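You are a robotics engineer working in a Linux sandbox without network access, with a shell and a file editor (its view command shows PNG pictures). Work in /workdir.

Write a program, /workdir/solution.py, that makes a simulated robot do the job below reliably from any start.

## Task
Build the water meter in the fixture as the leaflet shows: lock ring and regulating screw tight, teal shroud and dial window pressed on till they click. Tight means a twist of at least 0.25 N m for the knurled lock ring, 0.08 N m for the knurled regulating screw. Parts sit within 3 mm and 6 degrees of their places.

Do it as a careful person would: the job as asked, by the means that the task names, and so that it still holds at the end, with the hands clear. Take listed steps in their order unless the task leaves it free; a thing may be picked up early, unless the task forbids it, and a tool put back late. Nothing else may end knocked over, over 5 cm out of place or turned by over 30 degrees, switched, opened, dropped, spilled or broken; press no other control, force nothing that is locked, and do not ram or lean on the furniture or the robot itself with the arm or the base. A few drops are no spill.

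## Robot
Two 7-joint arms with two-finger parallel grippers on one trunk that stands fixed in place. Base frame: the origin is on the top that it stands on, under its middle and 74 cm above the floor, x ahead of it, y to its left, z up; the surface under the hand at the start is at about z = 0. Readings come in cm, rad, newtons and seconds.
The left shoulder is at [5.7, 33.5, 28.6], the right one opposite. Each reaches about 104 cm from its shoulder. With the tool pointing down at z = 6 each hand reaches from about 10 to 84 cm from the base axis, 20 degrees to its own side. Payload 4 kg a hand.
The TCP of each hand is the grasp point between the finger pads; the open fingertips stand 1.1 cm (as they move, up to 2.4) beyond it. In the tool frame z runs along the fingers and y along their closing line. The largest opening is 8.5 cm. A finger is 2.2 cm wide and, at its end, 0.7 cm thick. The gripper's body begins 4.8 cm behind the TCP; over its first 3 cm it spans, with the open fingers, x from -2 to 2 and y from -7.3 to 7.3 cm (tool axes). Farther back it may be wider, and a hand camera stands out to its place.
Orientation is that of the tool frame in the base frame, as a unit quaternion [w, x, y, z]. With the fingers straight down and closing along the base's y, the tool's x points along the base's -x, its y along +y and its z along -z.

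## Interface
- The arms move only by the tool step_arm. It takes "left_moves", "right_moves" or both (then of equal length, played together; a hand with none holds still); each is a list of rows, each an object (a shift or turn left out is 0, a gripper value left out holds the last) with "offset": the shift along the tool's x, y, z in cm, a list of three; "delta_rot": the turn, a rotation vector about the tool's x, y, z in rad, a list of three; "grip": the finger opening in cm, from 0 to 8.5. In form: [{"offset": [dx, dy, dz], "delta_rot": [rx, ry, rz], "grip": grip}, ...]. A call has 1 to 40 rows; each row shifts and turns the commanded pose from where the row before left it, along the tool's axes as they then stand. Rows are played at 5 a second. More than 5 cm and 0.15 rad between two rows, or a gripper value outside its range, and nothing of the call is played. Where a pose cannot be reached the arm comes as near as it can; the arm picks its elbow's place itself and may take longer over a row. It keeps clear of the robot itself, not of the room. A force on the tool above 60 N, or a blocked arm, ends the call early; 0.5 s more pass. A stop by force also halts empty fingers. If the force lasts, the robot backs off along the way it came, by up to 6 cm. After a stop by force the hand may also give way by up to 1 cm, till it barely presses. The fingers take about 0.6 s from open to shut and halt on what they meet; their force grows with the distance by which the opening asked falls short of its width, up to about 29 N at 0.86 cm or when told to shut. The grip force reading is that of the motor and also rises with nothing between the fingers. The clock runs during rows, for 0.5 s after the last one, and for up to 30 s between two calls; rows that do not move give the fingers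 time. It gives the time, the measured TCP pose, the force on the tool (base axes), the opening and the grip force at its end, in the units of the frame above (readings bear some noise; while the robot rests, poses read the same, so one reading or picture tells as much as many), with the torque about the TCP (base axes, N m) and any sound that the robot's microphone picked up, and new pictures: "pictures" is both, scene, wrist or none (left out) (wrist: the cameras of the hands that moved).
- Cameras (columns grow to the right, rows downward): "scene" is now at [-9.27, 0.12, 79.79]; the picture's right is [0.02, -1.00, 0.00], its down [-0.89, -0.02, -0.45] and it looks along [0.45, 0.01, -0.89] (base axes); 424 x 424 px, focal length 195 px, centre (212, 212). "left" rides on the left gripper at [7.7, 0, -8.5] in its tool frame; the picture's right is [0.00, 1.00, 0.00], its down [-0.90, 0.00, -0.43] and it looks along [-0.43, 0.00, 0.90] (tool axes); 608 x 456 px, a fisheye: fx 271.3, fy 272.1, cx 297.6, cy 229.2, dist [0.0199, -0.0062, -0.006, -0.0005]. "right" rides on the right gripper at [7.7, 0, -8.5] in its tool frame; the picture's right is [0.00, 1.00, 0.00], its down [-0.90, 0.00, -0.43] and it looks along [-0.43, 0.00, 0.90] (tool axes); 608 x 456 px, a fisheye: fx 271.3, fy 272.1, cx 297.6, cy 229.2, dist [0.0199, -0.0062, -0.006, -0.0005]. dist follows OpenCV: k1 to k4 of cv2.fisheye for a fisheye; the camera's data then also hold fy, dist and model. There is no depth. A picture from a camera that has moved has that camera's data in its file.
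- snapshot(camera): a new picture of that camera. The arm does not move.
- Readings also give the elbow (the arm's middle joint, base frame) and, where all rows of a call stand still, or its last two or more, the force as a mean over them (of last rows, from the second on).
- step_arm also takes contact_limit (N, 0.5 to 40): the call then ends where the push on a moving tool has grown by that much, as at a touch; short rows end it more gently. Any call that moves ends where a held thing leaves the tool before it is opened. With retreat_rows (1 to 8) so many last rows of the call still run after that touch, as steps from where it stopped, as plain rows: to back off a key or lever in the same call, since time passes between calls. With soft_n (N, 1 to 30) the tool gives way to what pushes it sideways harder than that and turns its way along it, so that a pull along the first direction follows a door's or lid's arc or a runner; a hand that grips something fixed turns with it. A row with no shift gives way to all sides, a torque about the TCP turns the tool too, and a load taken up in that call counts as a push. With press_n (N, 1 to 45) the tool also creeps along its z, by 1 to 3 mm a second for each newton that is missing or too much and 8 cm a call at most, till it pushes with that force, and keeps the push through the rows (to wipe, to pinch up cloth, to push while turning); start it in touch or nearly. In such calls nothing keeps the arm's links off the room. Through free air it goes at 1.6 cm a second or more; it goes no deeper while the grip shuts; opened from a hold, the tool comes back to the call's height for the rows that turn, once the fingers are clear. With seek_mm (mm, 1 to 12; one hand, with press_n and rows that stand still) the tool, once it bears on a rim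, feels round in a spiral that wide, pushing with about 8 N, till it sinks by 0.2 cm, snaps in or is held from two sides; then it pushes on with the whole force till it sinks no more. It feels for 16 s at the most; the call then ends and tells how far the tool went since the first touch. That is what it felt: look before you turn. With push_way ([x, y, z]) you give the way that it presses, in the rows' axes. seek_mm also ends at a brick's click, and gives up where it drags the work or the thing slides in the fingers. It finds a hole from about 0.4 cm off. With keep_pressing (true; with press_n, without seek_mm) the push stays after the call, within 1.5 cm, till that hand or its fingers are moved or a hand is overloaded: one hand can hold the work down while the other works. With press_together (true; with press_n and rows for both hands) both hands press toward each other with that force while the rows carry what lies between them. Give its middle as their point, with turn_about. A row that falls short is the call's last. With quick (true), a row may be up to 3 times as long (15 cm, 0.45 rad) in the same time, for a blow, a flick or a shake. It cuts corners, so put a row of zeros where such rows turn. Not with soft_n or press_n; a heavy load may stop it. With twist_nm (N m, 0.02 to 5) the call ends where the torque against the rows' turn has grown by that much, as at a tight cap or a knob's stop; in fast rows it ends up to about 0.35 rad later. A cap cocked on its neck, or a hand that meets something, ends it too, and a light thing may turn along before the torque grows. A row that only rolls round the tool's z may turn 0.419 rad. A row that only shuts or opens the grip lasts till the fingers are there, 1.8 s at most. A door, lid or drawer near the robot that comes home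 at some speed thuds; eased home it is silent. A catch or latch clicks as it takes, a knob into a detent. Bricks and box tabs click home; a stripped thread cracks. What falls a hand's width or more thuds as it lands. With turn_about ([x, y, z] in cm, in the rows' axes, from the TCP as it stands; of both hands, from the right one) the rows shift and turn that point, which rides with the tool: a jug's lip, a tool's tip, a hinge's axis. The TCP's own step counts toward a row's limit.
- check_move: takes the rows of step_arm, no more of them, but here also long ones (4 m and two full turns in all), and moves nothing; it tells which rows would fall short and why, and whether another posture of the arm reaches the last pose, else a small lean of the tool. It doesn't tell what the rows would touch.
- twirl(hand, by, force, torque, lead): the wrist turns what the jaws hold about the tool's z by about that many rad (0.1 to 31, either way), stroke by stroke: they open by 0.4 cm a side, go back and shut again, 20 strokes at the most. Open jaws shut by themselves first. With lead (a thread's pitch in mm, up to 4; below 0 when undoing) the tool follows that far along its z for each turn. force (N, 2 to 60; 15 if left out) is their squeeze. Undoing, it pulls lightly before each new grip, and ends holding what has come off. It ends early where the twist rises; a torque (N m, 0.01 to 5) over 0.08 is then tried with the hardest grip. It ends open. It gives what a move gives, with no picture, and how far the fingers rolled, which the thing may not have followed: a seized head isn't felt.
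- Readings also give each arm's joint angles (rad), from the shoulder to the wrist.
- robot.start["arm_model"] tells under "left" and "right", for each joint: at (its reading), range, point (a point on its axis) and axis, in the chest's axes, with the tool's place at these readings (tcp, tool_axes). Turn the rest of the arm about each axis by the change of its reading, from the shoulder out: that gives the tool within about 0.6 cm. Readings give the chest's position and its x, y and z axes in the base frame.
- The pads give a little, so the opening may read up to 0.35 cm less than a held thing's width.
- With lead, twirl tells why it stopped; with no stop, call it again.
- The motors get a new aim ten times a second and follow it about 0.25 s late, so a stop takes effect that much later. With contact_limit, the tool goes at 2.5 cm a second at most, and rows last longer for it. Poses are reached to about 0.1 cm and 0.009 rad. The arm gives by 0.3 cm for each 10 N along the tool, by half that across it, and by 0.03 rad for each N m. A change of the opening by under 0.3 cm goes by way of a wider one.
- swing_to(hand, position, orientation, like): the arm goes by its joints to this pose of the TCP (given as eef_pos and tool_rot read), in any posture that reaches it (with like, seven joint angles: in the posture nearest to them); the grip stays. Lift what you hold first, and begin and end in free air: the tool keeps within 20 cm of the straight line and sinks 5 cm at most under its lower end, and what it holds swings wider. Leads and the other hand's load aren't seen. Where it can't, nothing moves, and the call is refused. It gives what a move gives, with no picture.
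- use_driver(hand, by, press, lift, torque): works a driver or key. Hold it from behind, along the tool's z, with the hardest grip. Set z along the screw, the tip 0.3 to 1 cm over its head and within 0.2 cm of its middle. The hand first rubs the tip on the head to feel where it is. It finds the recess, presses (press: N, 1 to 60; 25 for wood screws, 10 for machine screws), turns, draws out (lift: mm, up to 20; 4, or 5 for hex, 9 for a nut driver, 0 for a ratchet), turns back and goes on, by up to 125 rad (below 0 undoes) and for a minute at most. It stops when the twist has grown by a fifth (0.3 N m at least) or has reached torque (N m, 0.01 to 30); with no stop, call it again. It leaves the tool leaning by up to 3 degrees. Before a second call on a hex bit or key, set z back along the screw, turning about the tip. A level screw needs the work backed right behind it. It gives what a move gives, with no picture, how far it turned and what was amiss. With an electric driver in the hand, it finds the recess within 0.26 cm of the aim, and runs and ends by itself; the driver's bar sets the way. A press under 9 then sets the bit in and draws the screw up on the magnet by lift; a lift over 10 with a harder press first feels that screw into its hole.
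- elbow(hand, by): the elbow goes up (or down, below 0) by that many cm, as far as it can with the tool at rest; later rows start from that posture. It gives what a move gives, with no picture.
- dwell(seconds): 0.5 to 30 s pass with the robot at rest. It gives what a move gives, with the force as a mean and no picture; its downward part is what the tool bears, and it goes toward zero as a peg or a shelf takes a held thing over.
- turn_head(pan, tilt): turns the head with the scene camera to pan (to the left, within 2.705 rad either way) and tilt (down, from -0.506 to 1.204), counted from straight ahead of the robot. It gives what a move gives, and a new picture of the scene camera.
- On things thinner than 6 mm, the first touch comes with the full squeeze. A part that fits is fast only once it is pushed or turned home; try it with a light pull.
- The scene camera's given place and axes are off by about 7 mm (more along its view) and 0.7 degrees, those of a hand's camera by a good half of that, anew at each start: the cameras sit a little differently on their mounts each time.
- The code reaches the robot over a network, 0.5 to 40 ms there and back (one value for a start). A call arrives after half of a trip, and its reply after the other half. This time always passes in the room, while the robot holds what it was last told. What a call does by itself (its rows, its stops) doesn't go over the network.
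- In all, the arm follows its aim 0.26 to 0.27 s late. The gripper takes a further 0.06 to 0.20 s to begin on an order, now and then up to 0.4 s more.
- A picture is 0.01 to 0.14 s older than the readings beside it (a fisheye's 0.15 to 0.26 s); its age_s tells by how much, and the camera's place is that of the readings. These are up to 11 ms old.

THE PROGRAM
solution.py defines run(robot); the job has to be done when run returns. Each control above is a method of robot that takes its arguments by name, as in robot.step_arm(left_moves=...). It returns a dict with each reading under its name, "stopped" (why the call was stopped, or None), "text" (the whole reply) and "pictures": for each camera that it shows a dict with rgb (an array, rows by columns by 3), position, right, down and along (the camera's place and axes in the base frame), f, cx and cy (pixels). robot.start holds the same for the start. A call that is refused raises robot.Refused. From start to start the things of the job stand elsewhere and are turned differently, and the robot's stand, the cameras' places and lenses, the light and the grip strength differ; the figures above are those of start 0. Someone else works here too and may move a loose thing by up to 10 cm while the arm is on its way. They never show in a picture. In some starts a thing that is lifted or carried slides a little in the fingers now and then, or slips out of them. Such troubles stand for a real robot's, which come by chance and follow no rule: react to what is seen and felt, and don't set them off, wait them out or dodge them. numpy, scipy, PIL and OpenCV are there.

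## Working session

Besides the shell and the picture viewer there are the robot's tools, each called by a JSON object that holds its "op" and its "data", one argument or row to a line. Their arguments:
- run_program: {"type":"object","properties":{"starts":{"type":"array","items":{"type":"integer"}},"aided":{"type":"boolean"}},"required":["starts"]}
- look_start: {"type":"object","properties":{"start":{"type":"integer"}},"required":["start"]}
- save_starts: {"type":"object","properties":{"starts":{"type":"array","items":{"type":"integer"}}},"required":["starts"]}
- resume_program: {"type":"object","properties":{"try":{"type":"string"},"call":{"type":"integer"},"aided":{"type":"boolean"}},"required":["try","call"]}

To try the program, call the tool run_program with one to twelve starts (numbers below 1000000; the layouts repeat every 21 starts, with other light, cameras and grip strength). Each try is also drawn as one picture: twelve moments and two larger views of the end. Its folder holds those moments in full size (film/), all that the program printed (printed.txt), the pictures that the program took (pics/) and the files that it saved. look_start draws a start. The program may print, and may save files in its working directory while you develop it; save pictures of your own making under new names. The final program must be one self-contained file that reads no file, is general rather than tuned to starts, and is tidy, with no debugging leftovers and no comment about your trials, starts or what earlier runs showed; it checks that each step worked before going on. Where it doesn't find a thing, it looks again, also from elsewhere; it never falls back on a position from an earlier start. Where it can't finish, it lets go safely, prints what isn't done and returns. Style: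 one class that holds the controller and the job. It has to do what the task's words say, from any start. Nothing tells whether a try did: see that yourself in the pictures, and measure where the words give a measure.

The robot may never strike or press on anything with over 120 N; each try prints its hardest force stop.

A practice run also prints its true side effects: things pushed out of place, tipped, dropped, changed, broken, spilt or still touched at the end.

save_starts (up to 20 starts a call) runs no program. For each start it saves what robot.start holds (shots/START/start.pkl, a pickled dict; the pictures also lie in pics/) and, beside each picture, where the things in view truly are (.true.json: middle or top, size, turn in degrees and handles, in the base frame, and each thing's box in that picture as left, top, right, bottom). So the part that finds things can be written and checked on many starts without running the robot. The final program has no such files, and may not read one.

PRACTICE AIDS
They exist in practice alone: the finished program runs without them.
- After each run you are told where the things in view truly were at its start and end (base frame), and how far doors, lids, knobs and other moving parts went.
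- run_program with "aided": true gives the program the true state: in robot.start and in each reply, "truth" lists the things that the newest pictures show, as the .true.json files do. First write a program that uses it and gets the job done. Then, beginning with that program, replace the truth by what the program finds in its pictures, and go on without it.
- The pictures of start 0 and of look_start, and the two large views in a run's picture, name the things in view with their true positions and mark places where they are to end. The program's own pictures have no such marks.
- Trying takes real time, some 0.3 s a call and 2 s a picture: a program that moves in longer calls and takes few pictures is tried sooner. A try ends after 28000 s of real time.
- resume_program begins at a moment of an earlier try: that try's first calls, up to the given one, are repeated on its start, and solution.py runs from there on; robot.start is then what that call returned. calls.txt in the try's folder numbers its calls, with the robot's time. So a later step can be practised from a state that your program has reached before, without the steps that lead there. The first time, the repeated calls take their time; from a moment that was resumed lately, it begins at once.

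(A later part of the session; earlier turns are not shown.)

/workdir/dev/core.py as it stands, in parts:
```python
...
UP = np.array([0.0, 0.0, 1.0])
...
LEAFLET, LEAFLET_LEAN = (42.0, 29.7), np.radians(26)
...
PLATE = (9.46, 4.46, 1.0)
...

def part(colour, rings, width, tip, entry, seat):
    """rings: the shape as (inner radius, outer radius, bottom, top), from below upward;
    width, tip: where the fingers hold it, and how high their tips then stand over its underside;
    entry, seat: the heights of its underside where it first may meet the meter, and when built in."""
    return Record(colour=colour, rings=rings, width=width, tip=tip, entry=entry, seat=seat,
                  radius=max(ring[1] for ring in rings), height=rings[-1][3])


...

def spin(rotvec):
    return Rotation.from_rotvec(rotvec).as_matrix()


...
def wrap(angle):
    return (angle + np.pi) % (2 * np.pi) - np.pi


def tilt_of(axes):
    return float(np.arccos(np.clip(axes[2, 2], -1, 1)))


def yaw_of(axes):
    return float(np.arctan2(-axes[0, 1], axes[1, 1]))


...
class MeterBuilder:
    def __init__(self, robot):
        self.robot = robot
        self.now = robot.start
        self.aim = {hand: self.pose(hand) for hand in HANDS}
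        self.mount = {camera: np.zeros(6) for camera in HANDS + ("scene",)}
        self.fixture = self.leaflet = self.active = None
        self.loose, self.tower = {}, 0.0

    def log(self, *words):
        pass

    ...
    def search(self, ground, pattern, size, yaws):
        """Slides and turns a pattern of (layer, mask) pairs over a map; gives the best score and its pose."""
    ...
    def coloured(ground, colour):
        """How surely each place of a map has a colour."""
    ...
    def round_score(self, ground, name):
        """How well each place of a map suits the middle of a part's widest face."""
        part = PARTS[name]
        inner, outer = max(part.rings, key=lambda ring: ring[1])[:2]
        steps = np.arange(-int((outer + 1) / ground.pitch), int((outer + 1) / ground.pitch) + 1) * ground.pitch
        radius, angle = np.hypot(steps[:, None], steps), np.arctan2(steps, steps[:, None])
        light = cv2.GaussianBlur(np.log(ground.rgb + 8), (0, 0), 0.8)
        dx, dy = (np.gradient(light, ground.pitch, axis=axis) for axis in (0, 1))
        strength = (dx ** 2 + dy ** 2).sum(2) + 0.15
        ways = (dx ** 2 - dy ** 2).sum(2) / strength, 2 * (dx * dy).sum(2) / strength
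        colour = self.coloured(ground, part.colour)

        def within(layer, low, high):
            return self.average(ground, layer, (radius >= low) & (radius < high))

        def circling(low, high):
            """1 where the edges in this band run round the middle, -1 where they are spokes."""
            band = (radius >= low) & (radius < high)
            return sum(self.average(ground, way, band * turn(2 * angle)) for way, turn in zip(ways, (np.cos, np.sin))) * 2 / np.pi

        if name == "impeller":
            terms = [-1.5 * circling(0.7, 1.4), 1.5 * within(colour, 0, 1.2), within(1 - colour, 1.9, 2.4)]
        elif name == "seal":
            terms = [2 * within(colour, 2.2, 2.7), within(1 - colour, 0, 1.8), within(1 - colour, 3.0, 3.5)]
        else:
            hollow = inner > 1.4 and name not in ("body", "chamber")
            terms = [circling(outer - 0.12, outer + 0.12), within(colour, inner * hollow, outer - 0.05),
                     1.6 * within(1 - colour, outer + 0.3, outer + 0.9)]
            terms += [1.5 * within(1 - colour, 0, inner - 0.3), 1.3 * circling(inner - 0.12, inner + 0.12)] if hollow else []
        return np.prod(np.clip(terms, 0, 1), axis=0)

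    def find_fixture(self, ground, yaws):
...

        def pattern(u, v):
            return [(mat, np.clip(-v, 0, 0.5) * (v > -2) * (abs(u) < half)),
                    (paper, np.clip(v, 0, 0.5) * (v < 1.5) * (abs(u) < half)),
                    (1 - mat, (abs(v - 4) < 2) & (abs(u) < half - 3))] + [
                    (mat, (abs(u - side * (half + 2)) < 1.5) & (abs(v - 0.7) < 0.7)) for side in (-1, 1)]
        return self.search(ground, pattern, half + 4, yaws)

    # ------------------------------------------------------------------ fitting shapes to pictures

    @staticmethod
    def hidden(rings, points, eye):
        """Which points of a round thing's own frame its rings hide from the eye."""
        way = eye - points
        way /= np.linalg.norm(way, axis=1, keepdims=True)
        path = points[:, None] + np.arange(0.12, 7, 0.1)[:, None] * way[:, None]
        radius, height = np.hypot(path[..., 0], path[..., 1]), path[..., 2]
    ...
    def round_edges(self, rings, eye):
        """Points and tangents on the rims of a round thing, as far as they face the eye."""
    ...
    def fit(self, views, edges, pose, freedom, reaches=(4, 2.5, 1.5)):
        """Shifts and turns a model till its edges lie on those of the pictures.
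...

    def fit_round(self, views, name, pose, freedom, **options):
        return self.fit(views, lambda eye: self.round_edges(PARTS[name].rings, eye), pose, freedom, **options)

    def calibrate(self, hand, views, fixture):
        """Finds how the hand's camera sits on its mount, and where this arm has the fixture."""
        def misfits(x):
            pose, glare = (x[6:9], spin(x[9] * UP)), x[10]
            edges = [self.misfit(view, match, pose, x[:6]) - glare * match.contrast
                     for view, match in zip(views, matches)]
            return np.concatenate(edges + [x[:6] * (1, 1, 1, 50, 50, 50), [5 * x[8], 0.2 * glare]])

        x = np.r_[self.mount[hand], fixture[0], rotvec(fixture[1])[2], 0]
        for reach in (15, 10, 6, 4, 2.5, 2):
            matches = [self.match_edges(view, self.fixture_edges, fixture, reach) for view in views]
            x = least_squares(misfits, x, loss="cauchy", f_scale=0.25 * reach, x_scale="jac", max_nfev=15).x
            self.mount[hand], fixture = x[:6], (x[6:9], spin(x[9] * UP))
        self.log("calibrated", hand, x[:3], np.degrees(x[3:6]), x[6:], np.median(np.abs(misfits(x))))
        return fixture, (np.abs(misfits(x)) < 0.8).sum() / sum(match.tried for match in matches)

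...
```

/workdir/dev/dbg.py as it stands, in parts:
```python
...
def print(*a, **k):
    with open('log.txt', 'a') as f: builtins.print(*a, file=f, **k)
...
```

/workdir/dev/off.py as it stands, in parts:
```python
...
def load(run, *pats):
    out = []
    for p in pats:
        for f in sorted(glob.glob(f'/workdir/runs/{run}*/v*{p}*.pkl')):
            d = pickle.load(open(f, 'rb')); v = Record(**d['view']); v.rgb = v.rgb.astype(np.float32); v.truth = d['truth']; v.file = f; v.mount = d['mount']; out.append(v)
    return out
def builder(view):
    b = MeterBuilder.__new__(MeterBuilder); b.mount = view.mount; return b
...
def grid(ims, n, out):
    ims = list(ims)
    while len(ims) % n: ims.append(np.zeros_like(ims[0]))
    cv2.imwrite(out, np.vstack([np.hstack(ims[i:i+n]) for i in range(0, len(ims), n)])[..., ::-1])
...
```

View /workdir/pics/a.png

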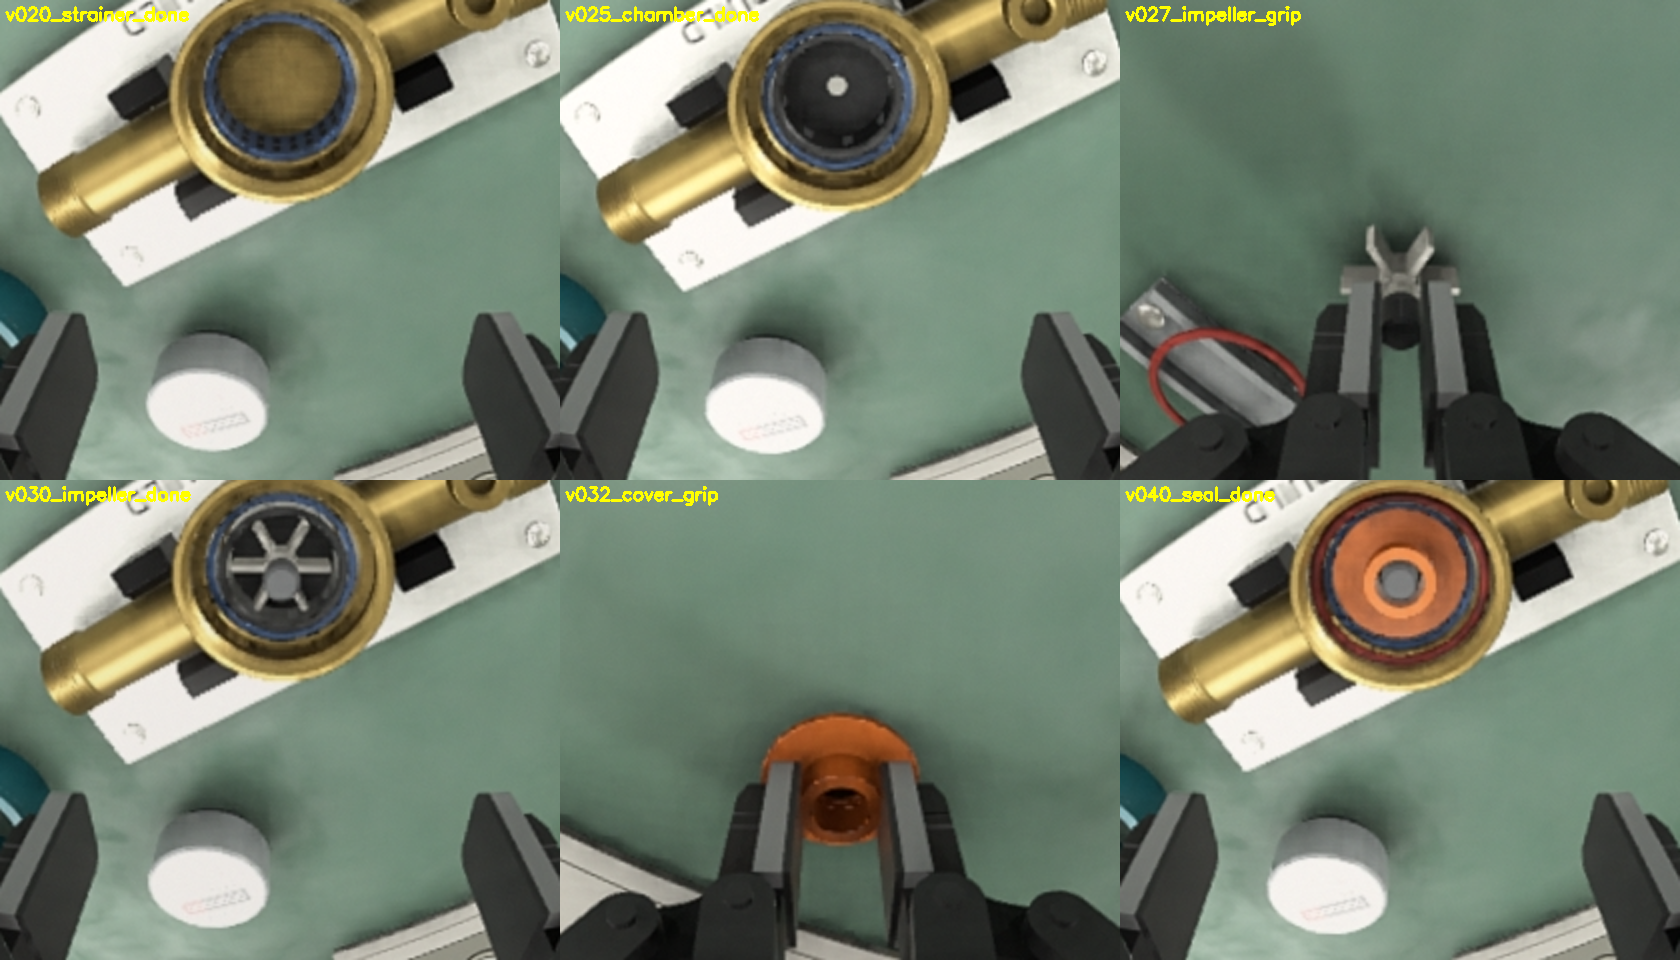

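```bash
cd /workdir; cp dev/core.py dev/core_v1.py; python - <<'E'
import re
s = open('dev/core.py').read()

a = s.index('def part(colour'); b = s.index('def spin(')
s = s[:a] + '''def part(colour, rings, width, tip, entry, stop, seat, radius=None, face=None):
    """rings: the shape as (inner radius, outer radius, bottom, top), from below upward;
    width, tip: where the fingers hold it, and how high their tips then stand over its underside;
    entry, stop, seat: the heights of its underside where it first may meet the meter, where the
    hand can take it no lower, and when it is built in; radius, face: its widest face and that one's height."""
    widest = max(rings, key=lambda ring: ring[1])
    return Record(colour=colour, rings=rings, width=width, tip=tip, entry=entry, stop=stop, seat=seat,
                  bore=widest[0], radius=radius or widest[1], face=face or widest[3], height=rings[-1][3])


PARTS = {
    "body": part("brass", [(2.75, 3.03, 0, 3.6)], 6.05, 1.9, 3.25, 1.0, 1.0),
    "strainer": part("blue", [(1.98, 2.2, 0, 1.8)], 4.4, 1.47, 3.4, 3.1, 1.5),
    "chamber": part("black", [(1.62, 1.9, 0, 1.8)], 3.8, 1.45, 3.3, 3.0, 1.5),
    "impeller": part("plain", [(0, 0.5, 2.0, 2.8)], 1.0, 1.8, 3.3, 1.8, 1.8, radius=1.5, face=1.3),
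    "cover": part("orange", [(0.65, 1.9, 0, 0.3), (0.65, 1.0, 0.3, 1.45)], 2.0, 0.6, 4.6, 3.0, 3.0),
    "seal": part("red", [(2.3, 2.6, 0, 0.3)], 5.2, -0.15, 4.6, 4.6, 3.4, face=0.15),
    "plate": part("brass", [(0, 2.6, 0, 0.3), (0, 1.35, 0.3, 1.3)], 2.7, 0.55, 4.6, 3.7, 3.7),
    "shield": part("white", [(1.46, 2.05, 0, 1.0)], 4.1, 0.55, 5.0, 4.05, 4.0),
    "lock": part("brass", [(2.2, 3.0, 0.7, 2.1)], 6.0, 1.0, 5.0, 4.45, 4.0),
    "register": part("white", [(0, 2.53, 0.9, 3.2)], 5.1, 1.8, 6.1, 5.2, 5.2),
    "shroud": part("teal", [(2.34, 3.0, 0, 2.8)], 6.0, 1.2, 8.4, 6.3, 6.1),
    "window": part("white", [(2.38, 2.92, 0.3, 1.3)], 5.8, 0.45, 8.9, 8.65, 8.53),
    "screw": part("brass", [(0, 0.85, 0.5, 1.7)], 1.7, 0.8, 4.3, 4.1, 3.7),
}
RESTS = {"seal": 0.6, "screw": 0.9}  # these two are laid out on stands
RAIL, HOLDER = (4.3, 1.4, 0.8), (2.7, 1.4, 0.9)  # the stands' half sizes and heights
BOSS, BOSS_PLACE = [(0.48, 0.85, 2.8, 3.3)], (-6.1, 0, 0)  # the screw's boss on the body
SEAL_RADIUS = 2.45
SLIDING = (0.5, 0.5, 0, 0, 0, 0)  # the freedom of a thing that stands on the bench


''' + s[b:]

s = s.replace('''        inner, outer = max(part.rings, key=lambda ring: ring[1])[:2]
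        steps = np.arange(-int((outer + 1) / ground.pitch), int((outer + 1) / ground.pitch) + 1) * ground.pitch
        radius, angle = np.hypot(steps[:, None], steps), np.arctan2(steps, steps[:, None])
''', '''        inner, outer = part.bore, part.radius
        steps = np.arange(-int((outer + 2) / ground.pitch), int((outer + 2) / ground.pitch) + 1) * ground.pitch
        radius, angle = np.hypot(steps[:, None], steps), np.arctan2(steps, steps[:, None])
''')
s = s.replace("1.5 * within(colour, 0, 1.2), within(1 - colour, 1.9, 2.4)]", "1.5 * within(colour, 0, 1.2), 3 * within(ground.mat, 1.8, 2.3) - 1.4]")
s = s.replace("        return np.prod(np.clip(terms, 0, 1), axis=0)\n", "        return np.prod(np.clip(terms + [2.5 * within(ground.mat, outer + 0.6, outer + 2)], 0, 1), axis=0)\n")

new = '''    def part_map(self, views, name, centre, half, pitch):
        """Places on the bench, and how well each suits a part."""
        ground = self.ground(views, centre, half, pitch, PARTS[name].face + RESTS.get(name, 0))
        places, score = ground.points * (1, 1, 0), self.round_score(ground, name)
        u, v, _ = np.moveaxis((places - self.leaflet[0]) @ self.leaflet[1], -1, 0)
        score[(abs(u) < LEAFLET[0] / 2 + 2) & (v > 0)] = 0
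        score[(abs((places - self.fixture[0]) @ self.fixture[1]) < PLATE).all(-1)] = 0
        return places[score > 0.1], score[score > 0.1]

    def best_place(self, name, places, score):
        """The best score and place that no other part claims, and the best score elsewhere."""
        for other, (place, _) in self.loose.items():
            score = score * (other == name or np.hypot(*(places - place)[:, :2].T) > PARTS[other].radius + 0.5)
        if not score.any():
            return 0, None, 0
        place = places[score.argmax()]
        return score.max(), place, (score * (np.linalg.norm(places - place, axis=1) > 2.5)).max()

    def take_stock(self, views):
        """Finds the parts that aren't built in yet, the surest first, and the two stands."""
        maps = {name: self.part_map(views, name, self.fixture[0], 48, 0.15) for name in PARTS if name not in self.built}
        self.loose = {}
        while maps:
            found = {name: self.best_place(name, *each) for name, each in maps.items()}
            name = max(found, key=lambda each: found[each][0] / (found[each][2] + 0.1))
            self.log("stock", name, *found[name])
            if found[name][0] > 0.2:
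                self.loose[name] = self.locate(views, name, found[name][1])[0]
            del maps[name]
        if "screw" in self.loose and "screw" not in self.stands:
            self.stands["screw"] = (self.loose["screw"][0] * (1, 1, 0), self.fixture[1]), HOLDER
        if "seal" in self.loose:
            self.find_rail(views, self.loose["seal"][0])

    def find_rail(self, views, near):
        """A grey bar with the mat on both sides and at both ends."""
        ground = self.ground(views, near, 14, 0.1, RAIL[2])

        def pattern(u, v):
            outside = np.maximum(abs(u) - RAIL[0], abs(v) - RAIL[1])
            border = (outside > 0) * np.clip(0.8 - outside, 0, 1)
            return [(1 - ground.mat, outside < 0), (1 - ground.mat, (outside < 0) * np.clip(0.5 + outside, 0, 1)),
                    (ground.mat, border * (abs(v) < RAIL[1])), (ground.mat, border * (abs(u) < RAIL[0]))]
        score, pose = self.search(ground, pattern, 5.5, [yaw_of(self.fixture[1])])
        self.log("rail", score, pose[0])
        if score > 0.3:
            self.stands["seal"] = pose, RAIL

    @staticmethod
    def best_turn(ground, place, layer, mask):
        """The axes about a place that bring the most of a map's layer under a mask."""
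        x, y, _ = np.moveaxis(ground.points - place, -1, 0)
        yaws = np.radians(np.arange(0, 360, 2))
        sums = [(layer * ground.seen * mask(x * np.cos(yaw) + y * np.sin(yaw), y * np.cos(yaw) - x * np.sin(yaw))).sum()
                for yaw in yaws]
        return spin(yaws[np.argmax(sums)] * UP)

    def body_axes(self, views, place):
        """The pipe gives the body's direction but for half a turn; the boss on one end settles it."""
        ground = self.ground(views, place, 9, 0.125, place[2] + 2.0)
        axes = self.best_turn(ground, place, self.coloured(ground, "brass"),
                              lambda u, v: (abs(abs(u) - 6) < 2.3) * np.clip(1.8 - abs(v), 0, 1))
        ends = [self.fit_boss(views, place + side * axes @ BOSS_PLACE) for side in (1, -1)]
        self.log("boss ends", [round(end[1], 2) for end in ends])
        way = place - max(ends, key=lambda end: end[1])[0]
        return spin(np.arctan2(way[1], way[0]) * UP)

    def dial_axes(self, views, place):
        """The counter's window lies across the upper half of the dial."""
        ground = self.ground(views, place, 2.2, 0.04, place[2] + PARTS["register"].height)
        light = ground.rgb[..., 1]
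        marks = cv2.morphologyEx(light, cv2.MORPH_BLACKHAT, np.ones((19, 19)))
        return self.best_turn(ground, place, marks, lambda u, v: (abs(u) < 1.7) * (abs(v - 0.75) < 0.35))

    def locate(self, views, name, place):
        """The exact pose of a part that lies about here on the bench, and how well the pictures bear it out."""
        if name == "seal":
            return self.fit_seal(views, (place * (1, 1, 0) + RESTS[name] * UP, np.eye(3)), (1, 1, 0.5, 0.3, 0.3))
        stands = [self.stands["screw"][0][0] if "screw" in self.stands else place] if name == "screw" else []
        height = RESTS[name] if any(np.linalg.norm(stand[:2] - place[:2]) < 1.5 for stand in stands) else 0
        (place, axes), share = self.fit_round(views, name, (np.r_[place[:2], height], np.eye(3)), SLIDING, (7, 4, 2.5, 1.5))
        return (place, self.body_axes(views, place) if name == "body" else axes), share

'''
k = s.index('    # ------------------------------------------------------------------ fitting shapes')
s = s[:k] + new + s[k:]

a = s.index('    def fit_round('); b = s.index('    def calibrate(')
s = s[:a] + '''    def fit_round(self, views, name, pose, freedom, reaches=(4, 2.5, 1.5)):
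        if name == "seal":
            return self.fit_seal(views, pose, freedom[:5])
        return self.fit(views, lambda eye: self.round_edges(PARTS[name].rings, eye), pose, freedom, reaches)

    def fit_boss(self, views, place):
        pose, share = self.fit(views, lambda eye: self.round_edges(BOSS, eye), (place, np.eye(3)), SLIDING, (5, 3, 2, 1.5))
        return pose[0], share

    def fit_seal(self, views, pose, freedom):
        """The seal is too thin for edges: this lays a circle through the lines of sight to its red."""
        middle, eyes, ways, tried = pose[0] + PARTS["seal"].face * pose[1][:, 2], [], [], 0
        for view in views:
            ground, eye = self.ground([view], middle, 3.6, 0.06, middle[2]), self.eye(view)[0]
            red = ground.points[self.coloured(ground, "red") * ground.seen > 0.5]
            eyes, ways = eyes + [np.tile(eye, (len(red), 1))], ways + [red - eye]
        eyes, ways, freedom = np.vstack(eyes), np.vstack(ways), np.array(freedom, float)

        def hits(change):
            """Where the lines of sight meet the seal's plane, in its own frame."""
            place, axes = middle + change[:3], spin([*change[3:], 0]) @ pose[1]
            lengths = ((place - eyes) @ axes[:, 2]) / (ways @ axes[:, 2])
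            return (eyes + ways * lengths[:, None] - place) @ axes

        def misfits(x):
            return np.r_[np.linalg.norm(hits(x * freedom), axis=1) - SEAL_RADIUS, 0.3 * x]

        x = np.zeros(5)
        for spread in (0.5, 0.2):
            x = least_squares(misfits, x, loss="cauchy", f_scale=spread, max_nfev=25).x
        near = hits(x * freedom)[np.abs(misfits(x)[:-5]) < 0.15]
        counts = np.histogram(np.arctan2(near[:, 1], near[:, 0]), 36, (-np.pi, np.pi))[0]
        axes = spin([*(x * freedom)[3:], 0]) @ pose[1]
        return (middle + (x * freedom)[:3] - PARTS["seal"].face * axes[:, 2], axes), float(np.mean(counts > 4))

''' + s[b:]
s = s.replace('''def yaw_of(axes):
    return float(np.arctan2(-axes[0, 1], axes[1, 1]))''', '''def yaw_of(axes):
    return float(np.arctan2(-axes[0, 1], axes[1, 1]))''')
s = s.replace("        self.loose, self.tower = {}, 0.0\n", "        self.loose, self.stands, self.built, self.tower = {}, {}, [], 0.0\n")
open('dev/core.py', 'w').write(s)
E
cat > dev/st3.py <<'E'
import sys, os, time; sys.path.insert(0,'/workdir/dev')
from off import *
runs = sorted(os.path.basename(r) for r in glob.glob('/workdir/runs/02[45]_*'))
res = {k: [] for k in PARTS}
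for run in runs:
    sv = load(run, 'survey'); b = builder(sv[-1]); d = pickle.load(open(sv[-1].file, 'rb')); b.fixture, b.leaflet = d['fixture'], d['leaflet']
    b.loose, b.stands, b.built = {}, {}, []; L = []; b.log = lambda *w: L.append(w)
    t0 = time.time(); b.take_stock(sv); T = sv[-1].truth
    st = {w[1]: w[2:] for w in L if w[0] == 'stock'}
    for k in PARTS:
        e = np.linalg.norm(b.loose[k][0][:2] - T[k]['centre'][:2]) if k in b.loose else 99
        res[k].append((st[k][0], st[k][2], e))
    p, A = b.loose['seal']
    print(run, round(time.time() - t0), 's body yaw', np.degrees(wrap(yaw_of(b.loose['body'][1]) - np.radians(T['body']['yaw']))).round(1), [w[1] for w in L if w[0] == 'boss ends'], 'seal', (p + .15 * A[:, 2] - T['seal']['centre']).round(2), round(np.degrees(tilt_of(A)), 1), T['seal']['tilt'], 'rail', [(round(w[1], 2), w[2][:2].round(1)) for w in L if w[0] == 'rail'])
for k, a in res.items():
    a = np.array(a); print(f'{k:9s} min score {a[:,0].min():.2f} max rival {a[:,1].max():.2f} err', np.sort(a[:, 2])[-4:])
E
python dev/st3.py
```

```text
024_start26 17 s body yaw -0.2 [[0.73, 0.29]] seal [-0.09 -0.07  0.04] 11.7 11 rail [(0.44, array([36.9, 24. ]))]
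024_start34 18 s body yaw -0.5 [[0.72, 0.33]] seal [-0.01 -0.05 -0.11] 10.4 10 rail [(0.43, array([21.1,  6.9]))]
024_start40 19 s body yaw -0.0 [[0.71, 0.39]] seal [ 0.01 -0.05 -0.01] 9.3 10 rail [(0.45, array([21.,  7.]))]
025_start23 19 s body yaw -0.6 [[0.33, 0.72]] seal [-0.01  0.04 -0.07] 16.2 16 rail [(0.48, array([36.9, 29.1]))]
025_start24 19 s body yaw 0.4 [[0.38, 0.72]] seal [ 0.01 -0.04 -0.02] 11.0 11 rail [(0.44, array([42., 34.]))]
025_start28 19 s body yaw 0.3 [[0.34, 0.67]] seal [-0.04 -0.04 -0.05] 9.9 10 rail [(0.46, array([42., 34.]))]
025_start30 18 s body yaw -0.1 [[0.34, 0.68]] seal [ 0.01  0.06 -0.13] 2.3 0 rail [(0.43, array([37. , 29.2]))]
025_start31 20 s body yaw -0.5 [[0.38, 0.73]] seal [ 0.    0.07 -0.09] 14.0 14 rail [(0.32, array([36.9, 29. ]))]
025_start33 18 s body yaw -0.0 [[0.35, 0.65]] seal [-0.06 -0.01 -0.1 ] 11.5 11 rail [(0.43, array([42.1, 34. ]))]
025_start37 17 s body yaw -1.0 [[0.78, 0.32]] seal [ 0.05  0.01 -0.07] 9.1 10 rail [(0.47, array([21. ,  6.9]))]
025_start39 18 s body yaw -0.1 [[0.31, 0.64]] seal [-0.09  0.08 -0.03] 0.8 0 rail [(0.41, array([42. , 24.1]))]
body      min score 0.69 max rival 0.26 err [0.068 0.077 0.083 0.086]
strainer  min score 0.63 max rival 0.18 err [0.083 0.107 0.116 0.134]
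chamber   min score 0.47 max rival 0.47 err [0.092 0.101 0.102 0.109]
impeller  min score 0.39 max rival 0.27 err [0.132 0.139 0.14  0.149]
cover     min score 0.79 max rival 0.00 err [0.067 0.077 0.099 0.128]
seal      min score 1.00 max rival 0.35 err [0.072 0.08  0.117 0.144]
plate     min score 0.79 max rival 0.35 err [0.093 0.095 0.096 0.11 ]
shield    min score 0.78 max rival 0.00 err [0.076 0.089 0.093 0.104]
lock      min score 0.91 max rival 0.00 err [0.092 0.099 0.129 0.158]
register  min score 0.78 max rival 0.30 err [0.087 0.115 0.118 0.128]
shroud    min score 0.73 max rival 0.00 err [0.059 0.069 0.078 0.103]
window    min score 0.44 max rival 0.13 err [0.079 0.087 0.117 0.139]
screw     min score 0.95 max rival 0.55 err [0.066 0.083 0.089 0.177]
```

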